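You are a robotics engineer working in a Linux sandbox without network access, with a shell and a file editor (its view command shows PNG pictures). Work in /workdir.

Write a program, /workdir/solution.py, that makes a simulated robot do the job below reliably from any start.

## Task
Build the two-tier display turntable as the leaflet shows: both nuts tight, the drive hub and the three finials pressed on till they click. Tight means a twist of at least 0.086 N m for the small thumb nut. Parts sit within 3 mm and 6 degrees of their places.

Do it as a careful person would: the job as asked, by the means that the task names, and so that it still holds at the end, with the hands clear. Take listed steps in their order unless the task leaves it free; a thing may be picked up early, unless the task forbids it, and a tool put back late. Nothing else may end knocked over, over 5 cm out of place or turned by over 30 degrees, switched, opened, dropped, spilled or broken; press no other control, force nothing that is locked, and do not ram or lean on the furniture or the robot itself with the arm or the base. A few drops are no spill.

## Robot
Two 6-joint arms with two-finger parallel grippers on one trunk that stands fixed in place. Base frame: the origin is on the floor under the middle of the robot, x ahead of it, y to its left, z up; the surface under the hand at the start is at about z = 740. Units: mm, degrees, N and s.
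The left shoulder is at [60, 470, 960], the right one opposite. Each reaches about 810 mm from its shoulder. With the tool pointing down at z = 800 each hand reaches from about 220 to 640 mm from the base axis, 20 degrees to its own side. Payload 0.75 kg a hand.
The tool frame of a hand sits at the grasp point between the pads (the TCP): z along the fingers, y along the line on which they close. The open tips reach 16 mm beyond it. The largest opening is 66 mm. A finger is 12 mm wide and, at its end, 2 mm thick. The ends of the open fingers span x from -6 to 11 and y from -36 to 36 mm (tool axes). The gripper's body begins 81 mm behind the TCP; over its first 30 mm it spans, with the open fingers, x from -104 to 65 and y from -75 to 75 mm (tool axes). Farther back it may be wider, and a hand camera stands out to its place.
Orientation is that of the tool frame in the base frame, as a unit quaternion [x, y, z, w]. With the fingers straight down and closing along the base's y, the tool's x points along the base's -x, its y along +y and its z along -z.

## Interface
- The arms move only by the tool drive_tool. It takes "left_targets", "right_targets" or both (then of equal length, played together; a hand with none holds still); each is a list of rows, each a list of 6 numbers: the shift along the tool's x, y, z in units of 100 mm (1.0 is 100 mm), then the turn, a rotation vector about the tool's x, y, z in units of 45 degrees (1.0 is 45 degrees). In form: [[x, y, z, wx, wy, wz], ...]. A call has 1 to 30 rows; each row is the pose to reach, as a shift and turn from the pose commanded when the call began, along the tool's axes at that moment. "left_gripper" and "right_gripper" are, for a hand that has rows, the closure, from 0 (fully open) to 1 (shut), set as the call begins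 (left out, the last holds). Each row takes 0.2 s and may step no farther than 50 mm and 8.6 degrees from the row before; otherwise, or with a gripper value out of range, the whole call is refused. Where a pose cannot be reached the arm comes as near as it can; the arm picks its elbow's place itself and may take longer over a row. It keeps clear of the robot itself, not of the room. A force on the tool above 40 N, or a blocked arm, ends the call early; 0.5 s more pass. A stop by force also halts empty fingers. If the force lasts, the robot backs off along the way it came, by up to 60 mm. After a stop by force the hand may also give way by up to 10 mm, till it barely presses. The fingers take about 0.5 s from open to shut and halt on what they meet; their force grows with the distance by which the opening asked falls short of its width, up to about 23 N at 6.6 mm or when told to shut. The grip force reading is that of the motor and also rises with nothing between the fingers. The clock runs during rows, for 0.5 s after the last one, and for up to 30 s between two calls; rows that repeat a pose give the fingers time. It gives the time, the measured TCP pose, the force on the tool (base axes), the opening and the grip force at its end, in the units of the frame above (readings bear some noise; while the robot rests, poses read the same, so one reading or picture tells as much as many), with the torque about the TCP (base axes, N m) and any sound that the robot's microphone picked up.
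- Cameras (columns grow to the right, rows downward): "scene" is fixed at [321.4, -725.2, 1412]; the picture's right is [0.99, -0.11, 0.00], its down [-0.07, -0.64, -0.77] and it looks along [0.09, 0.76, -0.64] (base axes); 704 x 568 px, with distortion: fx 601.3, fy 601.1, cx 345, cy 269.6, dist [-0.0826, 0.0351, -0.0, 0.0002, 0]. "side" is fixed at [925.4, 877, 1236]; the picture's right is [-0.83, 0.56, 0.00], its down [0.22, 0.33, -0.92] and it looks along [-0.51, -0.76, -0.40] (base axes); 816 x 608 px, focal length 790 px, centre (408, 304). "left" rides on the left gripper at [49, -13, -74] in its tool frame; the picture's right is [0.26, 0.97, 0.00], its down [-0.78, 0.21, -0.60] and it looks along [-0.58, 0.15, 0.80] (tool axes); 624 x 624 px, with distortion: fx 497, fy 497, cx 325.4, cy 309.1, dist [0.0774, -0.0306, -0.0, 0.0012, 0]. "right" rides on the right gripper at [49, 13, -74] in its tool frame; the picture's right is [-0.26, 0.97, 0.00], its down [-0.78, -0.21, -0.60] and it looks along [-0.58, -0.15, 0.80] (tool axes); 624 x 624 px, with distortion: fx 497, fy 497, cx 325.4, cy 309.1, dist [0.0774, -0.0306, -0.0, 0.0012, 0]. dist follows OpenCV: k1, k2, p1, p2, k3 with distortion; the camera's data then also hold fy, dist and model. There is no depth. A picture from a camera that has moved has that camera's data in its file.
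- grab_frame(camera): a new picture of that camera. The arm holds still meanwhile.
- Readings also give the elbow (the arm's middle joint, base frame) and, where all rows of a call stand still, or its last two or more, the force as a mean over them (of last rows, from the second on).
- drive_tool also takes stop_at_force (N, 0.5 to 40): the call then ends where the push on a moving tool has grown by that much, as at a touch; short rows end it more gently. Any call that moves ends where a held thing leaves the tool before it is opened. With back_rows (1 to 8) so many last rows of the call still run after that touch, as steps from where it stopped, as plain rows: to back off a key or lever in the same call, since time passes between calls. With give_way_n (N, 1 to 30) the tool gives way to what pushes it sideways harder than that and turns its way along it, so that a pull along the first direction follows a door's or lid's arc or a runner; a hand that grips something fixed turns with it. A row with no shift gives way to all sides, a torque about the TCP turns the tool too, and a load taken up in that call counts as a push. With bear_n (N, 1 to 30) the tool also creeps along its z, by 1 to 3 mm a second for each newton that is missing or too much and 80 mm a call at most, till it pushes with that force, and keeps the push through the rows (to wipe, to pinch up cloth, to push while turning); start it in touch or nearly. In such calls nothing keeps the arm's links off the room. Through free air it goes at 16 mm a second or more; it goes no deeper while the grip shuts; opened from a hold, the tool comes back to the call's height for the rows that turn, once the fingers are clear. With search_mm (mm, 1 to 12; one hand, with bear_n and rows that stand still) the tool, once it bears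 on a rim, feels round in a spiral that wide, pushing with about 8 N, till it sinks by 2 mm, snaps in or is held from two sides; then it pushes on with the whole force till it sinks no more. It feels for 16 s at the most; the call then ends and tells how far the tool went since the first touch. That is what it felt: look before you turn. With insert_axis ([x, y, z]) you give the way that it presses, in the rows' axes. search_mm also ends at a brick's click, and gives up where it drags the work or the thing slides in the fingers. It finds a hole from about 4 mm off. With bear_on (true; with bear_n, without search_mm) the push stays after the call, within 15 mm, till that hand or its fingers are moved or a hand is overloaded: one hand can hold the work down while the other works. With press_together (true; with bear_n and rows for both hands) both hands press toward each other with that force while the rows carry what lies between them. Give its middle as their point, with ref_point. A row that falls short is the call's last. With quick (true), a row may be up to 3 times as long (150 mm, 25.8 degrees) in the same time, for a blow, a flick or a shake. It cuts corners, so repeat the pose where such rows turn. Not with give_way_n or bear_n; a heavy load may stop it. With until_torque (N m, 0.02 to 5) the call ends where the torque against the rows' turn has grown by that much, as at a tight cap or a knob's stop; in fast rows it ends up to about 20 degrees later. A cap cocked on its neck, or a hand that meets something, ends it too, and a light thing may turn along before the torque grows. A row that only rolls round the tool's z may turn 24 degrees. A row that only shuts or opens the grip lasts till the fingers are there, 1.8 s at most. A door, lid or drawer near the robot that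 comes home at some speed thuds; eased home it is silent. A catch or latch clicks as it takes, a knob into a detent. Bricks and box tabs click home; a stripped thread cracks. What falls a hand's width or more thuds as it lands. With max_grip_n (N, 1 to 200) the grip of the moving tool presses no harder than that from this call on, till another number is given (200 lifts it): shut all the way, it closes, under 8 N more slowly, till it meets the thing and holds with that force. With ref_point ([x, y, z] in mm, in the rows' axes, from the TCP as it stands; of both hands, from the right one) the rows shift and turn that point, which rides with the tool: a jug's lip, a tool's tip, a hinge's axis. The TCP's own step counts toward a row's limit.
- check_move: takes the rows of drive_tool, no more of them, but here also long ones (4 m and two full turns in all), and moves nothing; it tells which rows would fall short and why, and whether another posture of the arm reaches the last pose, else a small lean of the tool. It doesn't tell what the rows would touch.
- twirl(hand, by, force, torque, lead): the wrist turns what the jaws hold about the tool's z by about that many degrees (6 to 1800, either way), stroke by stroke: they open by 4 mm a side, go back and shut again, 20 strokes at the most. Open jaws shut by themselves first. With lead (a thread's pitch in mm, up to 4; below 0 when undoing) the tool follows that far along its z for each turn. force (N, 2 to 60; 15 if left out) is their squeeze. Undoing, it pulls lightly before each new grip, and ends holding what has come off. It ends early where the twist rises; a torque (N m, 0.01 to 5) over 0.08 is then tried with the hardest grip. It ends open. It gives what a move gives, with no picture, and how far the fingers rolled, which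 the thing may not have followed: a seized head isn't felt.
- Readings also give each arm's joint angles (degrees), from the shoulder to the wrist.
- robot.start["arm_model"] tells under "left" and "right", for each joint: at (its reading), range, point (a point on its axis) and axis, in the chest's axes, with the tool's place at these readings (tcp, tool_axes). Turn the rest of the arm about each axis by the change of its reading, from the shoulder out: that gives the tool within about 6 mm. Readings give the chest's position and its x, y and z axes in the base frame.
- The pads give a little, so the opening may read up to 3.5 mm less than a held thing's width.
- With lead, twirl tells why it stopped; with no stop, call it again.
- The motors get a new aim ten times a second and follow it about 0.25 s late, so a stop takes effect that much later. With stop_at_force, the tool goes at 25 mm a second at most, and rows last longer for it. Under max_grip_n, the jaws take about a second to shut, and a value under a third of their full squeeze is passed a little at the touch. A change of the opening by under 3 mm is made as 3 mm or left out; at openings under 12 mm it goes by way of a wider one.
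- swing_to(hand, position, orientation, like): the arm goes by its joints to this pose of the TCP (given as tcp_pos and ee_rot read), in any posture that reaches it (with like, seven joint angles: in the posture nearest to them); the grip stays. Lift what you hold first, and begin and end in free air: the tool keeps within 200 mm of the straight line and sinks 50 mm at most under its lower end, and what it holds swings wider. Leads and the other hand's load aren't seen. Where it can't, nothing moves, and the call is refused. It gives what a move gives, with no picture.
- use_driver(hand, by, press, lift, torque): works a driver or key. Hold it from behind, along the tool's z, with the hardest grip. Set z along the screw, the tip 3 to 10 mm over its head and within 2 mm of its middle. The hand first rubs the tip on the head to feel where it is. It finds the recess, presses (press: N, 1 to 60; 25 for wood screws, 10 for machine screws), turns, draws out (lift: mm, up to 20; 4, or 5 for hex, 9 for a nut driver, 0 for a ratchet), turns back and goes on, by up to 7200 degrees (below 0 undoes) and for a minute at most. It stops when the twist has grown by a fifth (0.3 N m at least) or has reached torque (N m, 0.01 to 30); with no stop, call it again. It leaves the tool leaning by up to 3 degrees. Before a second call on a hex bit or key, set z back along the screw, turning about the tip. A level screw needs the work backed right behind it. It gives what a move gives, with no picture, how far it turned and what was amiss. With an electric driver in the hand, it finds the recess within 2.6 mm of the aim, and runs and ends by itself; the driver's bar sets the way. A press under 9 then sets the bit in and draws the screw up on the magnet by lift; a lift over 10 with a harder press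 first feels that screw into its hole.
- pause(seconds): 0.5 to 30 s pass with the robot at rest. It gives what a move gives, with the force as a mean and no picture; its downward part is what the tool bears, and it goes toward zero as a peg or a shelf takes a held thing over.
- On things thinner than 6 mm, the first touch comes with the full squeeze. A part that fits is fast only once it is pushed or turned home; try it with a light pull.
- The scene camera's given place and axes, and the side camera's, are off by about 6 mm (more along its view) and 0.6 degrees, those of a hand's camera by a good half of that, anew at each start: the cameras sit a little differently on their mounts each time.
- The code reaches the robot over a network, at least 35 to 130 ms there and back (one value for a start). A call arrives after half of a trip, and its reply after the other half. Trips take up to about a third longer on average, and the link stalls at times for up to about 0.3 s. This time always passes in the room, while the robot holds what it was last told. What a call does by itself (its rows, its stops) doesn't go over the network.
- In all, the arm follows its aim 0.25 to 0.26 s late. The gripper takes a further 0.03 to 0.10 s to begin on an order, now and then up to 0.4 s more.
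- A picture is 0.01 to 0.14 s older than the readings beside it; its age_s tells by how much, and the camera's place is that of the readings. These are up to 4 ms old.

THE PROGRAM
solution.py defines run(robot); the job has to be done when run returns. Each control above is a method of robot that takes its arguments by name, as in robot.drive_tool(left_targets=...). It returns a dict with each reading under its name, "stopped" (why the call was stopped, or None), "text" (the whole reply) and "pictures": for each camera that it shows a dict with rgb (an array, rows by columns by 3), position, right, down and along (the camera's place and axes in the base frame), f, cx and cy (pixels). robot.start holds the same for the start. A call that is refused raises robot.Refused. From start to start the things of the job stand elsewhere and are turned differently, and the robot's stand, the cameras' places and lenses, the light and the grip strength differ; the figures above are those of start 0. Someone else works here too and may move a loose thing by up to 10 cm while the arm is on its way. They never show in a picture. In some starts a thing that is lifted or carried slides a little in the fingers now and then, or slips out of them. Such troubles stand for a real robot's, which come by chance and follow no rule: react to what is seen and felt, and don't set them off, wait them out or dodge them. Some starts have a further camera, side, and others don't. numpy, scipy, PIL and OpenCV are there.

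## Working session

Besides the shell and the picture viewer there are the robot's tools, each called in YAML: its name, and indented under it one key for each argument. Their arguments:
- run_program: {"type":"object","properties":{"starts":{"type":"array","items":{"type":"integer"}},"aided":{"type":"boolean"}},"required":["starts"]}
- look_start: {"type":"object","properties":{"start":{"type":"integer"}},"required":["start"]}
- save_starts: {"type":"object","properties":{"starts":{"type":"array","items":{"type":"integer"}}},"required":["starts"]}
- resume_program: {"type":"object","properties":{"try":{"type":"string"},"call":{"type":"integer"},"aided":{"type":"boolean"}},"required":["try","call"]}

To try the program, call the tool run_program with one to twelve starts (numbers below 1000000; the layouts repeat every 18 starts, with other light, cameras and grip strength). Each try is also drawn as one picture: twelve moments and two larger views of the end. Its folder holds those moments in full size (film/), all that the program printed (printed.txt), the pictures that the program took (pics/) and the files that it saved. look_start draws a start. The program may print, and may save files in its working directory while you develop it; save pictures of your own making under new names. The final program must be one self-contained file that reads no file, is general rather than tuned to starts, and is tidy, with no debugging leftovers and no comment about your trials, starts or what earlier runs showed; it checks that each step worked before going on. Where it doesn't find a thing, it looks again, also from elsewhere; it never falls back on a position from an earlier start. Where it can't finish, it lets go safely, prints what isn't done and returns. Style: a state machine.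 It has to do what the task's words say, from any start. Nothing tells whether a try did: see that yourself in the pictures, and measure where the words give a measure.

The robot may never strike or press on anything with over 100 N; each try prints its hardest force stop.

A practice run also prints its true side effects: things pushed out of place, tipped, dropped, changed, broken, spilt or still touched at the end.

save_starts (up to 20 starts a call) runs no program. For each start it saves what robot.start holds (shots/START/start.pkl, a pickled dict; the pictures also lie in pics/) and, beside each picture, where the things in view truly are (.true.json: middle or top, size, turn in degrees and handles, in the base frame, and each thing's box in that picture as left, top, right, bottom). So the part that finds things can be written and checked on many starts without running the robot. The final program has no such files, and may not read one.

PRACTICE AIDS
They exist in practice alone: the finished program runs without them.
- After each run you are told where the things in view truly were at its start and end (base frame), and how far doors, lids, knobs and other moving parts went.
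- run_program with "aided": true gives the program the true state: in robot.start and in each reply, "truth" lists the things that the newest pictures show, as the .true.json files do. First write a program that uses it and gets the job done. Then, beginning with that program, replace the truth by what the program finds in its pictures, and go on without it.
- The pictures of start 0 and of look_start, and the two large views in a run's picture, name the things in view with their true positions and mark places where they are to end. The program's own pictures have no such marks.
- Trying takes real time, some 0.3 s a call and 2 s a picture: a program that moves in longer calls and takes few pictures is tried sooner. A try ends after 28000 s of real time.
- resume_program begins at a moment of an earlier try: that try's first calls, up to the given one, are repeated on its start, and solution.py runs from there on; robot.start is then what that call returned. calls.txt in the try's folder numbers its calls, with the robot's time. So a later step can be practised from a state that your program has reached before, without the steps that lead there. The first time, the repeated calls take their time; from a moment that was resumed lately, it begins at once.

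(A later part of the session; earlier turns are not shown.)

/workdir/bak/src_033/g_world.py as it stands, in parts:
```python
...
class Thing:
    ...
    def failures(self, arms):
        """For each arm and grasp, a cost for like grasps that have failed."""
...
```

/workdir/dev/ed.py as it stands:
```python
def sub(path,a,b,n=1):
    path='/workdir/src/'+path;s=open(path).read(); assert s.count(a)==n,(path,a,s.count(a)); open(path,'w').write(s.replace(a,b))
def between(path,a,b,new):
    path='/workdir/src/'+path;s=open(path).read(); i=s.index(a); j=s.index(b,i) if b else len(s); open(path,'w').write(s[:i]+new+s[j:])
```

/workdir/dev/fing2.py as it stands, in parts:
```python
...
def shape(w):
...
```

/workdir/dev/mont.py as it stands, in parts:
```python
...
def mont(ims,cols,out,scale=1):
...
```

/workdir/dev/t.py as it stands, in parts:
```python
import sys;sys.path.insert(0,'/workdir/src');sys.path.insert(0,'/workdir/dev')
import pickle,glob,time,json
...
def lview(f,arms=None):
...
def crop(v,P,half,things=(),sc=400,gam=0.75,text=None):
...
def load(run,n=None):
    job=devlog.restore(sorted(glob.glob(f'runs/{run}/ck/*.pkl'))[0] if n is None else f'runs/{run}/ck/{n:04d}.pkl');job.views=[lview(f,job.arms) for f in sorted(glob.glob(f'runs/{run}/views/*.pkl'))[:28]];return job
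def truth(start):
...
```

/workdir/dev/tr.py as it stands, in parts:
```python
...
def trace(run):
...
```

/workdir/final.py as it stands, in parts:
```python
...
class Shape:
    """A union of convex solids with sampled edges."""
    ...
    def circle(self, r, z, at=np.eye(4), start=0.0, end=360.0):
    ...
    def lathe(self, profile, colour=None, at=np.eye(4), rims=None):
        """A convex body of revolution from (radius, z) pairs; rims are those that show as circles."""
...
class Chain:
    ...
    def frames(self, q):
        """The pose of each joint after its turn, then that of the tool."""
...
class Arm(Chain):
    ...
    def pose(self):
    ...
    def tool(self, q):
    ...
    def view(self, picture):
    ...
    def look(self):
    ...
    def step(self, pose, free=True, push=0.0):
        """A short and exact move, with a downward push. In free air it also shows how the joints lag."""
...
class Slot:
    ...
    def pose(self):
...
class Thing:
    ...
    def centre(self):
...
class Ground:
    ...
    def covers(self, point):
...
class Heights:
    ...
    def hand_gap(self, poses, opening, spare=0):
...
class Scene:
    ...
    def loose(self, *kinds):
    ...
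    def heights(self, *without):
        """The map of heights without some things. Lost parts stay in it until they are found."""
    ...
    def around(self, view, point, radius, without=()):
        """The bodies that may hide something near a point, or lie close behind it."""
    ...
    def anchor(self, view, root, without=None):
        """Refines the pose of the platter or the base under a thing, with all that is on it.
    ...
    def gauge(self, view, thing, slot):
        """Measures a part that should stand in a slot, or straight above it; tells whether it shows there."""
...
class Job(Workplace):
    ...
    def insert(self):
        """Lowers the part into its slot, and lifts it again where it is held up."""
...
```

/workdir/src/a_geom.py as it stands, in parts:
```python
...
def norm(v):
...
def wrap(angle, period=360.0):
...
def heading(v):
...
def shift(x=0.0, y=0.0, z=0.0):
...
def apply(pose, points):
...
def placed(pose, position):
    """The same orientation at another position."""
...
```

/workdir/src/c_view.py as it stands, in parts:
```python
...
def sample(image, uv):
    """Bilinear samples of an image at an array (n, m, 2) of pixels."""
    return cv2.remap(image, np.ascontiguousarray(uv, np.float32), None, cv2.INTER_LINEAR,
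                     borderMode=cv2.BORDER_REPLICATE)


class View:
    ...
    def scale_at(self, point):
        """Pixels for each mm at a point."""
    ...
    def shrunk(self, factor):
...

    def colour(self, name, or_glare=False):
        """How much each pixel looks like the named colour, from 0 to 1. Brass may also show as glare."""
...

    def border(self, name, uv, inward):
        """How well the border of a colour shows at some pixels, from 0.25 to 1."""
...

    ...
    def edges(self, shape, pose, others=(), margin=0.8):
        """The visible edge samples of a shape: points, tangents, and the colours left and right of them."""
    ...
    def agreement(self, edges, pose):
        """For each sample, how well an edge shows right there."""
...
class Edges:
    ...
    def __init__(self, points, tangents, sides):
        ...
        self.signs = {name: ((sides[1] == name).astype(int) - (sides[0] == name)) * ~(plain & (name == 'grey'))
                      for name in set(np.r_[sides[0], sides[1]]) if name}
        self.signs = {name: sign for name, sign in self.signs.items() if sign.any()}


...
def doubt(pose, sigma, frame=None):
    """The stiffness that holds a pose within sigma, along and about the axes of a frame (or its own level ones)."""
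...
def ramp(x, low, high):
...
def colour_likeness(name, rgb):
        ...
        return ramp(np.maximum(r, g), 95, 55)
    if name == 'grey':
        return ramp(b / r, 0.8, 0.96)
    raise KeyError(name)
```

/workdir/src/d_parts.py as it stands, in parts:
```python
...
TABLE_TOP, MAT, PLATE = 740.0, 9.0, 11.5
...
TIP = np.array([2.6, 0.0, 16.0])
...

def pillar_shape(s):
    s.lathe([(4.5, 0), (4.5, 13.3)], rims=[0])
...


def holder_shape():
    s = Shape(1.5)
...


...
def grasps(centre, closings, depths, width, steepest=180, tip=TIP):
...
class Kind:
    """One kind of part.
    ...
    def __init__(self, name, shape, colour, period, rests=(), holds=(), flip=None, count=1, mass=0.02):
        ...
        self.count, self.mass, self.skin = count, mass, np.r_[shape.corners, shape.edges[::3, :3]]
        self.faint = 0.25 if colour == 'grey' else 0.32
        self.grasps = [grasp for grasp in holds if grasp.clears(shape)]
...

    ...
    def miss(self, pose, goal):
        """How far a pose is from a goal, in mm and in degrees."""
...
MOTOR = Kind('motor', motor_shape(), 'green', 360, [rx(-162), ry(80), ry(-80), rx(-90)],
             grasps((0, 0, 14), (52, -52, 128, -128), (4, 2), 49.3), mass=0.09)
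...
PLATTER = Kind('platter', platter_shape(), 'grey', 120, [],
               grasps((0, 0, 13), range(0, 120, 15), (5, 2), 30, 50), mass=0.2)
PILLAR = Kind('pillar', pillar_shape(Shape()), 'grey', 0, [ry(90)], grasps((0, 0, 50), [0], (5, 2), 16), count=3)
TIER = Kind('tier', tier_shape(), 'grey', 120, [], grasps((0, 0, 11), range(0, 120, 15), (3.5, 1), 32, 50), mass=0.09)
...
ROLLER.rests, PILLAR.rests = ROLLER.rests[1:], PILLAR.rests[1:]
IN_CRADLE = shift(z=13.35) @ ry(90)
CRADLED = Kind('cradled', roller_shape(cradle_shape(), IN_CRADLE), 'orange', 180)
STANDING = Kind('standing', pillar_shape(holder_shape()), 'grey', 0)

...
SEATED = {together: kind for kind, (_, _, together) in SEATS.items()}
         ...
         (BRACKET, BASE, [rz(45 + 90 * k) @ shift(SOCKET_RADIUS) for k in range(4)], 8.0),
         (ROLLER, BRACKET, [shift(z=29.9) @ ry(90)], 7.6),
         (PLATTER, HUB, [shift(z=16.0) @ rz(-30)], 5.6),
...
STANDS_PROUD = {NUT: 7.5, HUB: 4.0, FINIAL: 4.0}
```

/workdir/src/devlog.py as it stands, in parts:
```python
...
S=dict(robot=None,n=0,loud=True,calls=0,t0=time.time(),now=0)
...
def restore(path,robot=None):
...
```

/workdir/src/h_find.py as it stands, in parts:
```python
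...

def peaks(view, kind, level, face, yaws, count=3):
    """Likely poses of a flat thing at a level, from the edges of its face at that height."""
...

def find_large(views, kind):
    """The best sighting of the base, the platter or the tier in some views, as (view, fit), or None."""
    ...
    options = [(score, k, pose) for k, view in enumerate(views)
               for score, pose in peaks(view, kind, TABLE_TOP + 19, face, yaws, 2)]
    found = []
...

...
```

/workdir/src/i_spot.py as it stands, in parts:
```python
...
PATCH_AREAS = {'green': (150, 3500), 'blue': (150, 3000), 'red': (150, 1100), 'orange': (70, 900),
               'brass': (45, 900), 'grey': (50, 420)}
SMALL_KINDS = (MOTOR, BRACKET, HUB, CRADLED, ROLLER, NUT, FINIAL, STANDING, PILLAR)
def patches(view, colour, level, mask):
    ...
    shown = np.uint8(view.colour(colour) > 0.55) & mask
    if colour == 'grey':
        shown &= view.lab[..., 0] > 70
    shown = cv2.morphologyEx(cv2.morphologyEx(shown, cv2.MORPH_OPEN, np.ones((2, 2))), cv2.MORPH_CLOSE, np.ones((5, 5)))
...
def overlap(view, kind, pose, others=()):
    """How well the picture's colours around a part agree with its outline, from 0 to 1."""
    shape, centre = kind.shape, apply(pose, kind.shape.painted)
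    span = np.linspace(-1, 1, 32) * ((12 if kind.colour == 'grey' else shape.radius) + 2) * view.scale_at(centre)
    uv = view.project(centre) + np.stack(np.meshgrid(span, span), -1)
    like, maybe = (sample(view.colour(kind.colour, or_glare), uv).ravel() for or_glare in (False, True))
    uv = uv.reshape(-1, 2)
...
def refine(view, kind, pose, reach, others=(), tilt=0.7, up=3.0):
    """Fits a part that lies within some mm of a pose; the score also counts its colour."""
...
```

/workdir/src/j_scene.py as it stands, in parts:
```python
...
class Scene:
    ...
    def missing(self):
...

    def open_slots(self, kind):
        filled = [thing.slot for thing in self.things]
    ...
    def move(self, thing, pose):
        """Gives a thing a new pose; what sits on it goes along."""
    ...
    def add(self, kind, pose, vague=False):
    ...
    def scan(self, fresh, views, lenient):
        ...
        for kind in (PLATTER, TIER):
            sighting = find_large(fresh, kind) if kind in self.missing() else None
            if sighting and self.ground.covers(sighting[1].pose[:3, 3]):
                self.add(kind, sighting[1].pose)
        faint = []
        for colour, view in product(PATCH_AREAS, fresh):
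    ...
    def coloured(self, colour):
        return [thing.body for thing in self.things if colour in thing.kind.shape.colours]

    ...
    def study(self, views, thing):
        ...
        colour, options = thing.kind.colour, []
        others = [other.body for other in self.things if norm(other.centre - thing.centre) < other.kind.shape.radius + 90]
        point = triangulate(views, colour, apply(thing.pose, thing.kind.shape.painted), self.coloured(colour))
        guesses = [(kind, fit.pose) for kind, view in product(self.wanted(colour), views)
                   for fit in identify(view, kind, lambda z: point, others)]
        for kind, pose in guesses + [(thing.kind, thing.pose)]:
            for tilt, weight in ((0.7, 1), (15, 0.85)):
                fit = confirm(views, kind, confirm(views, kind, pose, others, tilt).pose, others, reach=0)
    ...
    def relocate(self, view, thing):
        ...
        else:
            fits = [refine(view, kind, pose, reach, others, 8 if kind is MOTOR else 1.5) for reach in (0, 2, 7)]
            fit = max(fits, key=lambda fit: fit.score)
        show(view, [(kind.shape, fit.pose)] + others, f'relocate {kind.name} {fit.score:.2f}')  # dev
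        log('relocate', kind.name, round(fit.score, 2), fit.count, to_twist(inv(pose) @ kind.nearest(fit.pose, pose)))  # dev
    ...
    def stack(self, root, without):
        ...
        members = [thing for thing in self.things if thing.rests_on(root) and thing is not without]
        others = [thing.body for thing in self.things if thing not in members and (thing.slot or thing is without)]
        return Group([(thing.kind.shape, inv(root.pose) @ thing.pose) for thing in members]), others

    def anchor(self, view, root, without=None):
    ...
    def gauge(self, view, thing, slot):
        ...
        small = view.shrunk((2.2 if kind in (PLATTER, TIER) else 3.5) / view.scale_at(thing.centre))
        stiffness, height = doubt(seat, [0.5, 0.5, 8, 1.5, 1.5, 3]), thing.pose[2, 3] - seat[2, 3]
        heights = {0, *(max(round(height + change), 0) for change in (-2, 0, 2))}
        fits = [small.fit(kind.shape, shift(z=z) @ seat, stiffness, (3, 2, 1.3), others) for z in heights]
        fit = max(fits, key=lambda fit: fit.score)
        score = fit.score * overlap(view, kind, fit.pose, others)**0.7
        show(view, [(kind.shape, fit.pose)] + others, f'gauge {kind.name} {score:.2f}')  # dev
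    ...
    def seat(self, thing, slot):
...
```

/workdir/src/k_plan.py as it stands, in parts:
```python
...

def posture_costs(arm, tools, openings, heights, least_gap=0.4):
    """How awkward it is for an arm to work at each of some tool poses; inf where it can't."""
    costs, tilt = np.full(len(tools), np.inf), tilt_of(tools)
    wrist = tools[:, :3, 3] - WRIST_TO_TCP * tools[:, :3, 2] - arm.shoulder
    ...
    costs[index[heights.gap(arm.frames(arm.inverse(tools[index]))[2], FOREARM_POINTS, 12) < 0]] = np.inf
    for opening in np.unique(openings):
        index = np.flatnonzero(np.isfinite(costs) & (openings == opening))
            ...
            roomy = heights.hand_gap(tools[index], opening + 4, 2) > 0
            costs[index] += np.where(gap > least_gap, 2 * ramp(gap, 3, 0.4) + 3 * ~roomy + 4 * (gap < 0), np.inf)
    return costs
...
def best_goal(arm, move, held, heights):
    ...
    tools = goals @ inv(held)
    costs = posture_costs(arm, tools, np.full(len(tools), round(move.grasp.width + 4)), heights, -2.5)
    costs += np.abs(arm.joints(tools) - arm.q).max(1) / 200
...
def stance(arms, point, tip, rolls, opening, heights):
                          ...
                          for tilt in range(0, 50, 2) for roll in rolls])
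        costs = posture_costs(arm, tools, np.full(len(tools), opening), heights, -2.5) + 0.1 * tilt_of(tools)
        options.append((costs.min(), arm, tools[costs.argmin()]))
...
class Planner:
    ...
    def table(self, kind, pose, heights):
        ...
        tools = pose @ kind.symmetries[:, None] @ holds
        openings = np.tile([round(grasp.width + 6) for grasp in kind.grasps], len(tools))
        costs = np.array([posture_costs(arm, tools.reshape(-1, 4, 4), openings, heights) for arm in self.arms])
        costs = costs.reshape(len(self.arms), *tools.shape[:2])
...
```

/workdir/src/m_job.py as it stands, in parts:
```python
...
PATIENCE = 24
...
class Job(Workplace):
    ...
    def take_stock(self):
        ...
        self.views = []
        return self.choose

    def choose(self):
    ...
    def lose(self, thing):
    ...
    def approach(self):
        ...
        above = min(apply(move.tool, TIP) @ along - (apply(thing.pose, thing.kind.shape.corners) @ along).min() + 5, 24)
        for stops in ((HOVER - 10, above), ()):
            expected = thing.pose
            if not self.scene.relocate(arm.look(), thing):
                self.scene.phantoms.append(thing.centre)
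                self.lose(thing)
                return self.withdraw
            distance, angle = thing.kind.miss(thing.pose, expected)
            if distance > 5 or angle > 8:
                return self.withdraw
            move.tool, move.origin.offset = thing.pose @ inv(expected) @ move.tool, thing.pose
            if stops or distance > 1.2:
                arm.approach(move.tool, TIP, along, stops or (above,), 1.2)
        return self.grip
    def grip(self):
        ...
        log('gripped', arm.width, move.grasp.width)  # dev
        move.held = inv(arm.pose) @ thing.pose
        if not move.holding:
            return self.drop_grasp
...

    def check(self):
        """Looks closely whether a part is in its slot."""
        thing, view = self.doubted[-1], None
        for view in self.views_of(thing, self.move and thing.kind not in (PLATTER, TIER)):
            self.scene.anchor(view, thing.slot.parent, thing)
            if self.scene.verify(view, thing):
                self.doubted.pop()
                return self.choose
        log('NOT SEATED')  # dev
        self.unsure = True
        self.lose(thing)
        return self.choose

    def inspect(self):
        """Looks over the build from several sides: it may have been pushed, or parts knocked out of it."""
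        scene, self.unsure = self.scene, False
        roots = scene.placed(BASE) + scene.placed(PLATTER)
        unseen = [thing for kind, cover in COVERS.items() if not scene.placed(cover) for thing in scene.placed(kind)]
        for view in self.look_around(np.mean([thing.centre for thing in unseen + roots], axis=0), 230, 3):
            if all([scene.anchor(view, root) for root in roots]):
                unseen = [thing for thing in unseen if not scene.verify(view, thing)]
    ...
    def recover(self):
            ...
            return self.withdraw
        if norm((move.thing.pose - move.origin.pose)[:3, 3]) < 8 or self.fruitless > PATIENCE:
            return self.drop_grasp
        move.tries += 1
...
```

View /tmp/m.png

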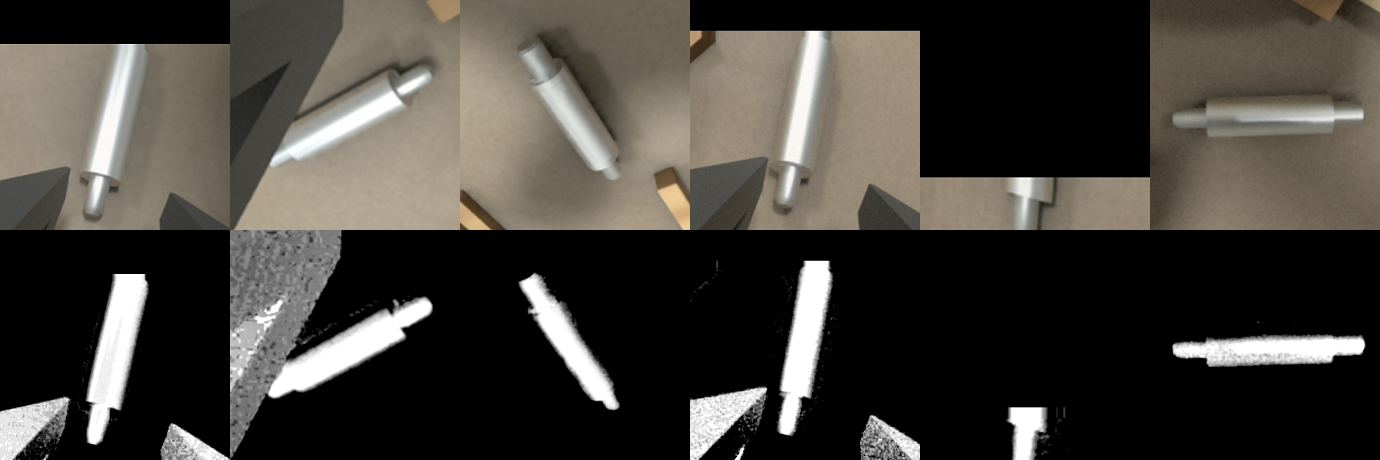

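```bash
cd /workdir && export OMP_NUM_THREADS=1 && cat > /tmp/e.py <<'E'
import sys;sys.path.insert(0,'/workdir/dev')
from ed import *
between('d_parts.py','def pillar_shape','def holder_shape','''def pillar_shape(s, body, top):
    s.lathe([(3.5, 0), (4.5, 1), (4.5, 13.3)], body, rims=[0])
    s.lathe([(8, 13.3), (8, 63.6)], body, rims=[0])
    s.lathe([(8, 63.6), (8, 63.8)], top, rims=[1])
    s.lathe([(3.97, 63.8), (3.97, 75.1), (2.55, 77.75)], top, rims=[0, 2])
    return s


''')
sub('d_parts.py',"""PILLAR = Kind('pillar', pillar_shape(Shape()), 'grey', 0, [ry(90)], grasps((0, 0, 50), [0], (5, 2), 16), count=3)""",
"""PILLAR = Kind('pillar', pillar_shape(Shape(), 'steel', 'steel'), 'steel', 0, [ry(90)],
              grasps((0, 0, 50), [0], (5, 2), 16), count=3)""")
sub('d_parts.py',"pillar_shape(holder_shape())","pillar_shape(holder_shape(), None, 'grey')")
sub('d_parts.py',"IN_CRADLE = shift(z=13.35) @ ry(90)","IN_CRADLE, PILLAR_UPENDED = shift(z=13.35) @ ry(90), shift(z=77.1) @ rx(180)")
sub('c_view.py',"for name in set(np.r_[sides[0], sides[1]]) if name}","for name in set(np.r_[sides[0], sides[1]]) - {None, '', 'steel'}}")
sub('c_view.py',"    if name == 'grey':\n","    if name in ('grey', 'steel'):\n")
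sub('i_spot.py',"'grey': (50, 420)}","'grey': (50, 420), 'steel': (380, 1400)}")
sub('i_spot.py',"    if colour == 'grey':\n","    if colour in ('grey', 'steel'):\n")
sub('i_spot.py','''agree with its outline, from 0 to 1."""
''','''agree with its outline, from 0 to 1."""
    if kind is PILLAR and abs(pose[2, 2]) > 0.7:
        return 0.8
''')
E
python /tmp/e.py; cat > /tmp/a.py <<'E'
import sys;sys.path.insert(0,'/workdir/dev')
from t import *
def ends(view,pose,others=()):
    out=[]
    for p in (pose,pose@PILLAR_UPENDED):
        v=view.shrunk(4/view.scale_at(apply(p,PILLAR.shape.centre)))
        e=v.edges(PILLAR.shape,p,others);m=np.abs(e.points[:,2]-38.5)>26.5
        a=v.agreement(e,p)[m];out.append((round(float(a.mean()),2),int(m.sum())))
    return out
for run,ck,ns,wrong in (('5',890,(892,910,912,914,916,955,958),0),('5',989,(991,996),1),('13',954,(956,1043,1045,1047,1049,1053),0)):
    job=devlog.restore(f'runs/034_start{run}/ck/{ck:04d}.pkl');t=min(job.scene.loose(PILLAR),key=lambda t:t.centre[2])
    for n in ns:
        try: v=lview(f'runs/034_start{run}/views/{n:04d}.pkl')
        except FileNotFoundError: continue
        s=[]
        for p in (t.pose,t.pose@PILLAR_UPENDED)[::1-2*wrong]:
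            f=max((refine(v,PILLAR,p,r,(),1.5) for r in (0,2,7)),key=lambda f:f.score)
            s+=[round(f.score,2),round(overlap(v,PILLAR,f.pose),2),apply(f.pose,[0,0,38.5]).round(1),ends(v,f.pose)]
        print(run,n,*s)
for run,ck,ns in (('5',1030,(1028,1030,1062)),('13',1085,(1081,1083,1085)),('0',None,())):
    if not ns: continue
    job=devlog.restore(f'runs/034_start{run}/ck/{ck:04d}.pkl');devlog.S['loud']=False
    for n in ns:
        v=lview(f'runs/034_start{run}/views/{n:04d}.pkl');job.scene.anchor(v,job.scene.placed(PLATTER)[0])
        for t in job.scene.placed(PILLAR):
            ok=job.scene.gauge(v,t,t.slot);o=job.scene.around(v,t.centre,50,[t])
            print(run,n,t.centre.round(),ok,ends(v,t.pose,o))
E
python /tmp/a.py 2>&1 | grep -v Warn
```

```text
5 892 0.27 0.75 [420.4 371.7 752.5] [(0.49, 32), (0.2, 30)] 0.27 0.75 [418.5 371.4 755.3] [(0.37, 29), (0.39, 31)]
5 910 0.4 0.61 [415.2 372.6 749.2] [(0.4, 36), (0.49, 34)] 0.42 0.61 [416.7 373.3 752.2] [(0.55, 34), (0.46, 36)]
5 912 0.61 0.75 [417.9 371.6 754.2] [(0.59, 51), (0.36, 52)] 0.54 0.72 [418.1 371.6 754.2] [(0.35, 52), (0.58, 51)]
5 914 0.29 0.55 [419.6 373.  753.9] [(0.37, 49), (0.2, 49)] 0.28 0.58 [422.3 371.1 749.7] [(0.29, 49), (0.16, 49)]
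5 916 0.48 0.68 [419.4 373.4 753.1] [(0.56, 53), (0.2, 51)] 0.42 0.67 [418.8 372.7 754.4] [(0.16, 52), (0.4, 53)]
5 955 0.47 0.68 [419.6 372.1 753.8] [(0.54, 49), (0.35, 47)] 0.43 0.67 [420.5 372.1 753.2] [(0.39, 47), (0.42, 49)]
5 958 0.49 0.64 [418.6 372.3 755. ] [(0.43, 47), (0.15, 44)] 0.42 0.64 [418.7 372.3 755. ] [(0.16, 44), (0.41, 47)]
5 991 0.43 0.76 [532.1 539.8 755.1] [(0.36, 30), (0.18, 33)] 0.32 0.78 [532.1 537.6 753.1] [(0.33, 34), (0.16, 31)]
5 996 0.44 0.77 [532.2 539.9 755. ] [(0.35, 34), (0.35, 35)] 0.31 0.79 [532.2 538.2 753.1] [(0.33, 37), (0.29, 34)]
13 956 0.31 0.68 [483.  397.  756.3] [(0.5, 35), (0.27, 32)] 0.19 0.49 [482.9 401.6 760.8] [(0.13, 30), (0.15, 32)]
13 1047 0.51 0.62 [483.  397.7 755.9] [(0.56, 48), (0.25, 48)] 0.42 0.61 [483.1 397.7 755.9] [(0.25, 48), (0.54, 48)]
13 1049 0.19 0.48 [480.5 400.6 758.5] [(0.25, 31), (0.08, 29)] 0.21 0.66 [481.7 398.5 754.9] [(0.37, 31), (0.38, 33)]
13 1053 0.2 0.64 [481.8 399.1 756.2] [(0.49, 35), (0.19, 33)] 0.18 0.65 [482.4 399.3 757.3] [(0.34, 34), (0.36, 35)]
5 1028 [492. 241. 846.] True [(0.87, 31), (0.59, 29)]
5 1028 [537. 163. 846.] True [(0.95, 5), (0.3, 4)]
5 1028 [446. 163. 846.] True [(0.16, 31), (0.39, 29)]
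5 1030 [491. 241. 846.] True [(0.85, 33), (0.4, 27)]
5 1030 [537. 163. 846.] True [(0.65, 24), (0.18, 20)]
5 1030 [446. 163. 846.] True [(0.08, 33), (0.45, 29)]
5 1062 [491. 241. 847.] True [(0.92, 33), (0.2, 29)]
5 1062 [537. 163. 846.] True [(0.88, 33), (0.28, 29)]
Traceback (most recent call last):
  File "/tmp/a.py", line 27, in <module>
    print(run,n,t.centre.round(),ok,ends(v,t.pose,o))
                                    ~~~~^^^^^^^^^^^^
  File "/tmp/a.py", line 8, in ends
    a=v.agreement(e,p)[m];out.append((round(float(a.mean()),2),int(m.sum())))
      ~~~~~~~~~~~^^^^^
  File "/workdir/src/c_view.py", line 167, in agreement
    target, _, quality = self.match(edges, pose, 1.2)
                         ~~~~~~~~~~^^^^^^^^^^^^^^^^^^
  File "/workdir/src/c_view.py", line 156, in match
    strength, quality = self.profiles(edges, uv, normal, reach)
                        ~~~~~~~~~~~~~^^^^^^^^^^^^^^^^^^^^^^^^^^
  File "/workdir/src/c_view.py", line 143, in profiles
    lab = (sample(self.lab, grid) + sample(self.lab, grid + along) + sample(self.lab, grid - along)) / 3
           ~~~~~~^^^^^^^^^^^^^^^^
  File "/workdir/src/c_view.py", line 12, in sample
    return cv2.remap(image, np.ascontiguousarray(uv, np.float32), None, cv2.INTER_LINEAR,
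           ~~~~~~~~~^^^^^^^^^^^^^^^^^^^^^^^^^^^^^^^^^^^^^^^^^^^^^^^^^^^^^^^^^^^^^^^^^^^^^
cv2.error: OpenCV(4.12.0) /io/opencv/modules/imgproc/src/imgwarp.cpp:1703: error: (-215:Assertion failed) !_map1.empty() in function 'remap'
```

```bash
cd /workdir && export OMP_NUM_THREADS=1 && cat > /tmp/e.py <<'E'
import sys;sys.path.insert(0,'/workdir/dev')
from ed import *
sub('c_view.py','''of pixels."""
    return cv2.remap(''','''of pixels."""
    if not uv.size:
        return np.zeros(uv.shape[:2] + image.shape[2:])
    return cv2.remap(''')
between('d_parts.py','def pillar_shape','def holder_shape','''def pillar_shape(s, body, top):
    s.lathe([(3.5, 0), (4.5, 1), (4.5, 13.3)], body, rims=[0])
    s.lathe([(8, 63.6), (8, 63.8)], top, rims=[1])
    s.lathe([(3.97, 63.8), (3.97, 75.1), (2.55, 77.75)], top, rims=[0, 2])
    s.circle(8, 13.3)
    s.spacing *= 4 if body else 1
    s.lathe([(8, 13.3), (8, 63.6)], body, rims=[])
    return s


''')
E
python /tmp/e.py; python /tmp/a.py 2>&1 | grep -v "Warn\|ret ="| cut -c1-150 | head -14
```

```text
  a=v.agreement(e,p)[m];out.append((round(float(a.mean()),2),int(m.sum())))
5 892 0.31 0.75 [420.6 371.6 754.2] [(0.51, 32), (0.17, 30)] 0.32 0.75 [418.3 371.3 754.6] [(0.36, 29), (0.41, 31)]
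5 910 0.3 0.64 [417.6 373.1 754.3] [(0.48, 38), (0.52, 36)] 0.33 0.68 [418.4 373.  755.1] [(0.58, 36), (0.47, 38)]
5 912 0.55 0.75 [417.9 371.5 754.1] [(0.59, 51), (0.36, 52)] 0.36 0.69 [418.5 372.4 754.9] [(0.46, 52), (0.43, 51)]
5 914 0.45 0.64 [419.  371.7 754.7] [(0.48, 49), (0.36, 48)] 0.38 0.64 [419.2 371.7 754.5] [(0.35, 48), (0.47, 49)]
5 916 0.43 0.69 [419.4 373.7 753. ] [(0.57, 48), (0.34, 49)] 0.41 0.68 [419.2 373.3 753.8] [(0.5, 48), (0.47, 48)]
5 955 0.45 0.65 [418.8 372.1 755. ] [(0.59, 49), (0.21, 47)] 0.33 0.65 [419.  372.4 754.8] [(0.46, 47), (0.38, 49)]
5 958 0.36 0.65 [419.2 372.6 754.2] [(0.49, 47), (0.32, 45)] 0.3 0.65 [418.8 372.4 755. ] [(0.25, 43), (0.43, 47)]
5 991 0.4 0.76 [532.1 539.8 755.2] [(0.36, 30), (0.18, 33)] 0.27 0.75 [532.2 537.2 752.2] [(0.56, 33), (0.2, 32)]
5 996 0.41 0.77 [532.2 540.  755. ] [(0.35, 34), (0.35, 35)] 0.28 0.69 [533.9 539.5 753.1] [(0.61, 36), (0.19, 35)]
13 956 0.37 0.68 [483.  397.  756.2] [(0.5, 35), (0.29, 32)] 0.31 0.7 [482.7 396.9 755.6] [(0.29, 32), (0.49, 34)]
13 1047 0.48 0.62 [483.  397.7 755.8] [(0.58, 48), (0.25, 48)] 0.36 0.61 [483.2 397.6 755.8] [(0.32, 48), (0.42, 48)]
13 1049 0.19 0.58 [480.7 399.  754.8] [(0.38, 31), (0.18, 30)] 0.26 0.64 [481.7 398.9 756.3] [(0.35, 31), (0.38, 31)]
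13 1053 0.27 0.65 [481.8 399.1 756.5] [(0.5, 35), (0.2, 33)] 0.25 0.66 [482.6 399.2 758.8] [(0.38, 32), (0.32, 34)]
```

```bash
cd /workdir && export OMP_NUM_THREADS=1 && cat > /tmp/b.py <<'E'
import sys;sys.path.insert(0,'/workdir/dev')
from t import *
ims=[]
for run,ck,ns in (('5',890,(892,958)),('13',954,(1049,1053))):
    job=devlog.restore(f'runs/034_start{run}/ck/{ck:04d}.pkl');t=min(job.scene.loose(PILLAR),key=lambda t:t.centre[2])
    for n in ns:
        v=lview(f'runs/034_start{run}/views/{n:04d}.pkl')
        f=max((refine(v,PILLAR,t.pose,r,(),1.5) for r in (0,2,7)),key=lambda f:f.score)
        ims.append(crop(v,apply(f.pose,[0,0,55]),32,[(PILLAR.shape,f.pose)],sc=350))
mont(ims,4,'/tmp/m.png')
E
python /tmp/b.py
```

```text
(no output)
```

View /tmp/m.png

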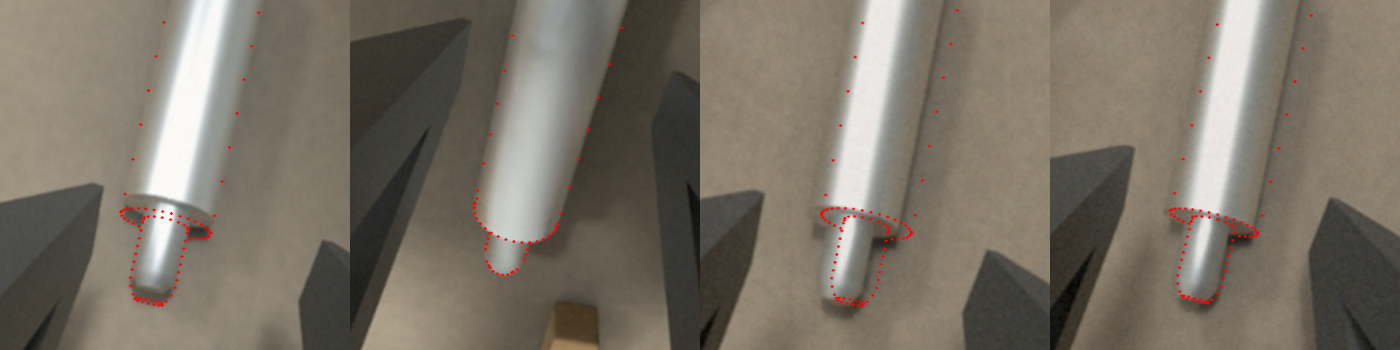

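```bash
cd /workdir && export OMP_NUM_THREADS=1 && cat > /tmp/e.py <<'E'
import sys;sys.path.insert(0,'/workdir/dev')
from ed import *
sub('c_view.py',"for name in set(np.r_[sides[0], sides[1]]) - {None, '', 'steel'}}","for name in set(np.r_[sides[0], sides[1]]) if name}")
between('c_view.py','    def colour(self','    def border','''    def colour(self, name, lenient=False):
        """How much each pixel looks like the named colour, from 0 to 1. Leniently, metal may glare or mirror."""
        if (name, lenient) not in self.maps:
            like = np.float32(colour_likeness(name, self.rgb * self.balance))
            if lenient and name == 'brass':
                like = np.maximum(like, ramp(self.rgb[..., 0], 238, 250) * ramp(self.rgb[..., 1], 195, 215))
            if lenient and name == 'steel':
                like = cv2.dilate(like, np.ones((2 * int(self.f / 160) + 1,) * 2))
            self.maps[name, lenient] = like
        return self.maps[name, lenient]

''')
sub('i_spot.py',"(sample(view.colour(kind.colour, or_glare), uv).ravel() for or_glare in (False, True))","(sample(view.colour(kind.colour, lenient), uv).ravel() for lenient in (False, True))")
E
python /tmp/e.py; cat > /tmp/b.py <<'E'
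import sys;sys.path.insert(0,'/workdir/dev')
from t import *
for run,ck,ns,wrong in (('5',890,(892,910,912,914,916,955,958),0),('5',989,(991,996),1),('13',954,(956,1047,1049,1053),0)):
    job=devlog.restore(f'runs/034_start{run}/ck/{ck:04d}.pkl');t=min(job.scene.loose(PILLAR),key=lambda t:t.centre[2])
    for n in ns:
        v0=lview(f'runs/034_start{run}/views/{n:04d}.pkl');s=[]
        for cap in (9,2.5,1.6):
            v=v0.shrunk(cap/v0.scale_at(t.centre))
            fs=[max((refine(v,PILLAR,p,r,(),1.5) for r in (0,2,7)),key=lambda f:f.score) for p in (t.pose,t.pose@PILLAR_UPENDED)[::1-2*wrong]]
            s+=['|',*[f'{f.score:.2f}' for f in fs],(apply(fs[0].pose,[0,0,38.5])%100).round(1)]
        print(run,n,*s)
E
python /tmp/b.py
```

```text
5 892 | 0.36 0.30 [18.5 71.5 55.4] | 0.42 0.35 [18.2 71.5 54.5] | 0.39 0.40 [18.6 71.  55.6]
5 910 | 0.48 0.31 [17.7 71.9 54. ] | 0.48 0.31 [17.7 71.9 54. ] | 0.47 0.37 [17.8 71.9 54.1]
5 912 | 0.57 0.40 [17.9 71.6 54.2] | 0.57 0.40 [17.9 71.6 54.2] | 0.55 0.46 [17.7 71.3 53.6]
5 914 | 0.42 0.34 [18.8 71.9 54.9] | 0.42 0.34 [18.8 71.9 54.9] | 0.38 0.32 [19.3 71.8 54.2]
5 916 | 0.45 0.40 [19.4 73.7 52.9] | 0.45 0.40 [19.4 73.7 52.9] | 0.49 0.47 [19.3 73.6 53. ]
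5 955 | 0.38 0.31 [19.9 72.4 53.4] | 0.41 0.40 [19.8 72.3 53.6] | 0.46 0.44 [19.9 72.4 53.2]
5 958 | 0.31 0.21 [19.6 72.7 53.7] | 0.38 0.31 [19.5 72.7 53.7] | 0.47 0.39 [19.7 72.6 53.2]
5 991 | 0.33 0.25 [32.1 39.9 55.3] | 0.42 0.32 [32.2 40.1 55.4] | 0.43 0.42 [32.  39.9 54.9]
5 996 | 0.34 0.28 [32.4 39.6 54.3] | 0.40 0.36 [32.3 40.1 55.3] | 0.50 0.46 [32.1 40.  55.1]
13 956 | 0.34 0.25 [83.1 97.  56.4] | 0.35 0.30 [82.8 97.  55.9] | 0.29 0.30 [83.2 96.9 56.4]
13 1047 | 0.46 0.35 [83.  97.7 55.8] | 0.46 0.35 [83.  97.7 55.8] | 0.46 0.38 [82.9 97.8 55.5]
13 1049 | 0.13 0.22 [80.7 99.1 54.9] | 0.19 0.23 [80.8 99.2 55.6] | 0.32 0.28 [80.9 99.1 55.5]
13 1053 | 0.27 0.21 [82.1 99.  58.2] | 0.25 0.23 [81.8 99.5 58.4] | 0.33 0.32 [81.8 99.5 58.3]
```

```bash
cd /workdir && export OMP_NUM_THREADS=1 && cat > /tmp/b.py <<'E'
import sys;sys.path.insert(0,'/workdir/dev')
from t import *
import os
for run in sys.argv[1:]:
    row=[]
    for f in sorted(os.listdir(f'runs/{run}/ck')):
        s=devlog.restore(f'runs/{run}/ck/{f}').scene;b=inv(s.placed(BASE)[0].pose)
        y=[round(wrap(heading((b@t.pose)[:,0])+o,120),1) for k,o in ((MOTOR,0),(HUB,0),(PLATTER,30),(TIER,30)) for t in s.placed(k)]
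        if not row or len(row[-1][1])!=len(y) or np.abs(np.subtract(row[-1][1],y)).max(initial=0)>0.5: row.append((f[:4],y))
    print(run,row)
E
python /tmp/b.py 034_start0 034_start9 034_start13 034_start5
```

```text
034_start0 [('0064', []), ('0117', [0.2]), ('0544', [0.1, -0.1]), ('0972', [0.1, 0.6]), ('1285', [0.1, 0.4, 0.4]), ('1374', [0.1, 0.4, -0.4]), ('1468', [0.1, 0.4, -0.9, -0.9]), ('1770', [0.1, 0.4, -0.3, -0.3])]
034_start9 [('0062', []), ('0137', [0.3]), ('0467', [0.2, 0.0]), ('0793', [0.2, -0.3, -0.2]), ('0873', [0.2, -0.3, 0.7]), ('0993', [0.2, -0.3, 0.4, 0.6]), ('1031', [0.2, -0.3, 1.2, 1.4])]
034_start13 [('0063', []), ('0165', [0.1]), ('0542', [-0.2, 1.1]), ('0561', [-0.2, 2.3]), ('0867', [-0.2, 1.7, 1.5]), ('0968', [-0.2, 1.7, 2.1]), ('1152', [-0.2, 1.7, 2.0, 2.0]), ('1223', [-0.2, 1.7, 2.6, 2.6]), ('1341', [-0.2, 1.7, 3.4, 3.5])]
034_start5 [('0064', []), ('0142', [0.3]), ('0521', [0.2, 0.4]), ('0845', [0.2, 0.1, -0.0]), ('1185', [0.2, 0.1, 0.6])]
```

```bash
cd /workdir && export OMP_NUM_THREADS=1 && grep -E "^\[(955|957|958|959|960|961) " runs/034_start13/trace.txt | cut -c1-175; cat > /tmp/b.py <<'E'
import sys;sys.path.insert(0,'/workdir/dev')
from t import *
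import tr
job=devlog.restore('runs/034_start13/ck/0954.pkl');T=tr.trace('034_start13');H=job.scene.heights()
for n in (955,959,960):
    p=job.arms[0].tool(T[n]['q']);print(n,H.hand_gap(p[None],30),p[:3,2],H.gap(job.arms[0].frames(T[n]['q'])[2],FOREARM_POINTS,12))
E
python /tmp/b.py
```

```text
[955 1274.4] l p[525.3 429.4 793.3] q[ -1.53  63.75  46.44  18.22 106.75  30.02] lag[ 0.08  0.43 -0.38 -0.06  0.32  0.41] w29.7 F[4.6, 0.4, 2.9] T[-0.09, 0.29, -0.03]
[957 1275.4] l p[524.9 429.4 792.9] q[ -1.52  63.65  46.73  18.18 106.56  29.84] lag[-0.01  1.7   0.72  0.02 -0.24 -0.25] w29.7 F[-8.8, -0.7, -0.7] T[0.06, -0.24, 0.06]
[958 1276.8] l p[524.9 429.4 792.9] q[ -1.52  63.65  46.73  18.18 106.56  29.84] lag[-0.01  1.7   0.72  0.02 -0.24 -0.25] w29.7 F[-8.3, 0.3, -0.7] T[0.03, -0.2, 0.04]
[959 1277.7] l p[532.8 434.  803.5] q[ -1.94  64.95  41.8   18.4  109.8   30.82] lag[ 0.12  0.07  1.34 -0.11 -0.73 -0.28] w29.7 F[-22.2, -1.1, 3.6] T[0.02, -0.3, 0.06]
[960 1279.2] l p[542.6 444.1 834.7] q[ -2.79  67.72  30.04  19.51 118.53  33.72] lag[ 0.17 -1.71  0.97 -0.42 -0.45 -0.36] w29.7 F[3.7, 0.5, 0.4] T[-0.03, 0.2, -0.06]
[961 1279.9] l p[542.6 444.1 834.8] q[ -2.79  67.71  30.04  19.51 118.53  33.72] lag[-0.02  1.86  0.43  0.06 -0.04 -0.07] w29.7 F[-1.4, -1.3, -0.5] T[0.02, 0.0, -0.01]
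955 [27.28] [-0.61 -0.35 -0.71] 153.76807898100446
959 [32.19] [-0.6  -0.35 -0.72] 162.70415717309072
960 [62.21] [-0.6  -0.35 -0.72] 178.2481430683065
```

```bash
cd /workdir && export OMP_NUM_THREADS=1 && cat > /tmp/e.py <<'E'
import sys;sys.path.insert(0,'/workdir/dev')
from ed import *
# planner: shut fingers too
between('k_plan.py','def posture_costs','    costs, tilt =','''def posture_costs(arm, tools, widths, spare, heights, least_gap=0.4):
    """How awkward it is for an arm to work at each of some tool poses, opening by spare there; inf where it can't."""
''')
between('k_plan.py','    for opening in np.unique(openings):','            costs[index] += np.where(gap','''    for width in np.unique(widths):
        index = np.flatnonzero(np.isfinite(costs) & (widths == width))
        if len(index):
            gap = np.minimum.reduce([heights.hand_gap(tools[index] @ shift(z=-back), width + more)
                                     for back, more in ((0, 0), (0, spare), (12, spare), (25, spare))])
            roomy = heights.hand_gap(tools[index], width + spare + 4, 2) > 0
''')
sub('k_plan.py',"posture_costs(arm, tools, np.full(len(tools), round(move.grasp.width + 4)), heights, -2.5)","posture_costs(arm, tools, move.grasp.width, 4, heights, -2.5)")
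sub('k_plan.py',"posture_costs(arm, tools, np.full(len(tools), opening), heights, -2.5)","posture_costs(arm, tools, opening, 0, heights, -2.5)")
sub('k_plan.py',"""        openings = np.tile([round(grasp.width + 6) for grasp in kind.grasps], len(tools))
        costs = np.array([posture_costs(arm, tools.reshape(-1, 4, 4), openings, heights)""","""        widths = np.tile([grasp.width for grasp in kind.grasps], len(tools))
        costs = np.array([posture_costs(arm, tools.reshape(-1, 4, 4), widths, 6, heights)""")
sub('d_parts.py',"[shift(z=29.9) @ ry(90)], 7.6)","[shift(z=29.9) @ ry(90)], 14.0)")
sub('d_parts.py',"self.faint = 0.25 if colour == 'grey' else 0.32","self.faint = 0.25 if colour in ('grey', 'steel') else 0.32")
# scene
sub('j_scene.py',"""        return [thing.body for thing in self.things if colour in thing.kind.shape.colours]""",
"""        alike = {'grey', 'steel'} if colour in ('grey', 'steel') else {colour}
        return [thing.body for thing in self.things if alike.intersection(thing.kind.shape.colours)]""")
sub('j_scene.py',"""        for kind, pose in guesses + [(thing.kind, thing.pose)]:
""","""        guesses.append((thing.kind, thing.pose))
        for kind, pose in guesses + [(kind, pose @ PILLAR_UPENDED) for kind, pose in guesses if kind is PILLAR]:
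""")
sub('j_scene.py',"""        others = [other.body for other in self.things if norm(other.centre - thing.centre) < other.kind.shape.radius + 90]
""","""        others = [other.body for other in self.things
                  if norm(other.centre - thing.centre) < other.kind.shape.radius + 90]
""")
sub('j_scene.py',"""            fits = [refine(view, kind, pose, reach, others, 8 if kind is MOTOR else 1.5) for reach in (0, 2, 7)]
            fit = max(fits, key=lambda fit: fit.score)
""","""            for seen in (view, view.shrunk(1.6 / view.scale_at(thing.centre))):
                fits = [refine(seen, kind, pose, reach, others, 8 if kind is MOTOR else 1.5) for reach in (0, 2, 7)]
                fit = max(fits, key=lambda fit: fit.score)
                if fit.score > kind.faint:
                    break
""")
sub('j_scene.py',"""        others = [thing.body for thing in self.things if thing not in members and (thing.slot or thing is without)]
""","""        others = [thing.body for thing in self.things
                  if thing not in members and (thing.slot or thing is without or thing.kind in (PLATTER, TIER))]
""")
sub('j_scene.py',"""        stiffness, height = doubt(seat, [0.5, 0.5, 8, 1.5, 1.5, 3]), thing.pose[2, 3] - seat[2, 3]
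        heights = {0, *(max(round(height + change), 0) for change in (-2, 0, 2))}
        fits = [small.fit(kind.shape, shift(z=z) @ seat, stiffness, (3, 2, 1.3), others) for z in heights]
        fit = max(fits, key=lambda fit: fit.score)
""","""        heights = {0, *(max(round((thing.pose - seat)[2, 3] + change), 0) for change in (-2, 0, 2))}
        fits = [small.fit(kind.shape, start, doubt(start, [0.5, 0.5, 8, 1.5, 1.5, 3]), (3, 2, 1.3), others)
                for start in [shift(z=z) @ seat for z in heights] + [seat @ PILLAR_UPENDED] * (kind is PILLAR)]
        if kind is PILLAR: log('  ends', [round(fit.score, 2) for fit in fits])  # dev
        fit = max(fits, key=lambda fit: fit.score + 0.02 * fit.pose[:3, 2] @ seat[:3, 2])
""")
sub('j_scene.py',"""            sighting = find_large(fresh, kind) if kind in self.missing() else None
            if sighting and self.ground.covers(sighting[1].pose[:3, 3]):
                self.add(kind, sighting[1].pose)
""","""            for level in [self.floor + 10] + [slot.pose[2, 3] for slot in self.open_slots(kind)]:
                sighting = find_large(fresh, kind, level) if kind in self.missing() else None
                if sighting and self.ground.covers(sighting[1].pose[:3, 3]):
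                    self.add(kind, sighting[1].pose)
""")
sub('h_find.py',"def find_large(views, kind):","def find_large(views, kind, level=TABLE_TOP + MAT + 10):")
sub('h_find.py',"peaks(view, kind, TABLE_TOP + 19, face","peaks(view, kind, level, face")
# job
between('m_job.py','        for stops in ((HOVER - 10, above), ()):','            move.tool, move.origin.offset','''        for stops in ((HOVER - 10, above), ()):
            expected = thing.pose
            seen = self.scene.relocate(arm.look(), thing)
            distance, angle = thing.kind.miss(thing.pose, expected)
            if not seen:
                self.scene.phantoms.append(thing.centre)
                self.scene.failures.append((arm, move.tool))
                self.lose(thing)
            if not seen or distance > 5 or angle > 8:
                arm.step(move.tool @ shift(z=-HOVER))
                return self.choose
''')
sub('m_job.py',"""        move.held = inv(arm.pose) @ thing.pose
""","""        move.held = shift(y=-apply(inv(arm.pose) @ move.tool, TIP)[1]) @ inv(arm.pose) @ thing.pose
""")
between('m_job.py','    def check(self):','    def inspect','''    def check(self):
        """Looks closely whether a part is in its slot. One that stands proud of it counts as loose again."""
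        thing, seen = self.doubted.pop(), None
        large, expected = thing.kind in (PLATTER, TIER), thing.pose
        for view in self.views_of(thing, self.move and not large):
            self.scene.anchor(view, thing.slot.parent, thing)
            expected = thing.pose
            if self.scene.gauge(view, thing, thing.slot) or large and self.scene.relocate(view, thing):
                if self.scene.seat(thing, thing.slot):
                    return self.choose
                seen, thing.pose = thing.pose, expected
        log('NOT SEATED', seen is not None)  # dev
        if seen is None or thing.kind in STANDS_PROUD or self.scene.bears(thing):
            self.unsure = True
            self.lose(thing)
        else:
            thing.pose, thing.slot, thing.fast = seen, None, False
        return self.choose

''')
sub('m_job.py',"""        thing, seen = self.doubted.pop(), None
        large, expected = thing.kind in (PLATTER, TIER), thing.pose
""","""        thing, seen = self.doubted[-1], None
        large = thing.kind in (PLATTER, TIER)
""")
sub('m_job.py',"""                    return self.choose
                seen, thing""","""                    self.doubted.pop()
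                    return self.choose
                seen, thing""")
sub('m_job.py',"""            thing.pose, thing.slot, thing.fast = seen, None, False
""","""            thing.pose, thing.slot, thing.fast = seen, None, False
            self.doubted = [other for other in self.doubted if other.slot]
""")
sub('j_scene.py',"""    def open_slots(self, kind):""","""    def bears(self, thing):
        return any(other.slot and other.slot.parent is thing for other in self.things)

    def open_slots(self, kind):""")
sub('m_job.py',"""        if norm((move.thing.pose - move.origin.pose)[:3, 3]) < 8 or self.fruitless > PATIENCE:
""","""        if norm((move.thing.pose - move.origin.pose)[:3, 3]) < 8 or move.slot is move.origin and move.tries >= 2:
""")
E
python /tmp/e.py; cat dev/p1.py dev/pall.sh dev/s3.py
```

```text
from t import *
import os
LAY={0:'031_start0',3:'031_start3',6:'031_start6',9:'031_start9',10:'031_start10',11:'031_start11',2:'030_start2',4:'030_start4',7:'030_start7',8:'030_start8',1:'026_start1',5:'026_start5',**{k:f'032_start{k}' for k in range(12,18)}}
def survey(n):
    os.makedirs('dev/surv',exist_ok=True)
    p=f'dev/surv/{n}.pkl'
    if not os.path.exists(p):
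        import shutil;shutil.copy(sorted(glob.glob(f'runs/{LAY[n]}/ck/*.pkl'))[0],p)
    import d_parts;d_parts.FENCE=None
    job=devlog.restore(p);sc=job.scene;sc.failures=[];sc.things=[t for t in sc.things if t.kind]
    sc.ground=Ground(sc.all(BASE)[0].pose);sc.lost=[]
    if n==6 and not sc.all(MOTOR): sc.things.append(Thing(MOTOR,shift(590,-36,sc.floor)))
    if n==9 and not sc.all(MOTOR): sc.things.append(Thing(MOTOR,shift(574,-31,sc.floor)@rz(-76)@shift(*-MOTOR.shape.centre[:2])))
    for t in sc.things:
        t.slots=Thing(t.kind,t.pose).slots;t.mapped=t.assessed=None
        for s in t.slots: s.parent=t
    return job
def why(job,t,slots,n):
    sc=job.scene;H=sc.heights(t);free=Heights([],sc.ground,t);P=Planner(sc,job.arms)
    def d(pose,H):
        c,T=P.table(t.kind,pose,H)
        return ' '.join('-' if not np.isfinite(c[a].min()) else f"{c[a].min():.0f}({tilt_of(T[a])[np.isfinite(c[a])].min():.0f}-{tilt_of(T[a])[np.isfinite(c[a])].max():.0f})" for a in (0,1))
    print('  ',n,t.kind.name,t.centre.round(),'axis',t.pose[:3,2].round(2),'bottom',round(t.bottom-sc.floor),'pick',d(t.pose,H),'| free',d(t.pose,free),'| place',[d(s.pose,H) for s in slots],flush=True)
def simulate(job,n):
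    sc=job.scene;t0=time.time();out=[];devlog.S['loud']=False;P=Planner(sc,job.arms)
    if sc.missing(): out.append('MISSING '+str([k.name for k in sc.missing()]))
    for kind,*_ in STEPS:
        k=0
        while sc.open_slots(kind) and sc.loose(kind):
            slots,th=sc.open_slots(kind),sc.loose(kind)
            tr=P.look_ahead(kind) or P.advance(th,slots);k+=1
            if tr is None or k>14:
                out.append(f'{kind.name.upper()}-FAIL{[t.centre.round().astype(int).tolist() for t in th]}')
                for t in th: why(job,t,slots,n)
                for t,s in zip(th,slots): t.pose=s.pose;t.slot=s
                break
            K=tr.thing.kind;H=sc.heights(tr.thing);a=job.arms.index(tr.arm)
            c,T=P.table(K,tr.slot.pose,H);g=K.grasps.index(tr.grasp);c0=P.table(K,tr.thing.pose,H)[0][a,g]
            if not tr.slot.final or c0>5 or c[a,g]>5: out.append(f"{K.name[:3]}{'' if tr.slot.final else '*' if K is kind else '!'}:{tr.arm.side[0]}{tilt_of(tr.tool):.0f}/{c0:.0f}>{tilt_of(T[a,g]):.0f}/{c[a,g]:.0f}"+(str(tr.slot.pose[:3,3].astype(int).tolist()) if K is TIER and not tr.slot.final else ''))
            tr.thing.pose=T[a,g]@inv(tr.grasp.pose)
            if tr.slot.final: tr.thing.slot=tr.slot
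    print(n,f'{time.time()-t0:.0f}s',' '.join(out),flush=True)
if __name__=='__main__':
    for n in (map(int,sys.argv[1:]) if sys.argv[1:] else range(18)): simulate(survey(n),n)
export OMP_NUM_THREADS=1; cd /workdir; (python dev/p1.py 0 1 2 3 4 5 6 7 8 > /tmp/a.txt 2>&1 &  python dev/p1.py 9 10 11 12 13 14 15 16 17 > /tmp/b.txt 2>&1; wait); cat /tmp/a.txt /tmp/b.txt
from p1 import *
for n in map(int,sys.argv[1:]):
    job=survey(n);sc=job.scene;old=[t for t in sc.things if t.kind in PARTS]
    views=[lview(f,job.arms) for f in sorted(glob.glob(f'runs/{LAY[n]}/views/*.pkl'))[:28]]
    sc.things=sc.all(BASE)+sc.all(TIER);devlog.S['loud']=False;t0=time.time()
    for t in sc.things: t.vague=False
    sc.scan(views,views,True)
    print(n,f'{time.time()-t0:.0f}s','missing',[k.name for k in sc.missing()],'vague',[(t.kind.name,t.centre.astype(int).tolist(),round(angle_between(t.pose[:3,2],UP))) for t in sc.things if t.vague],
      'new',[(t.kind.name,t.centre.astype(int).tolist()) for t in sc.things if t.kind in PARTS and not any(o.kind is t.kind and norm(o.centre-t.centre)<6 for o in old)],flush=True)
```

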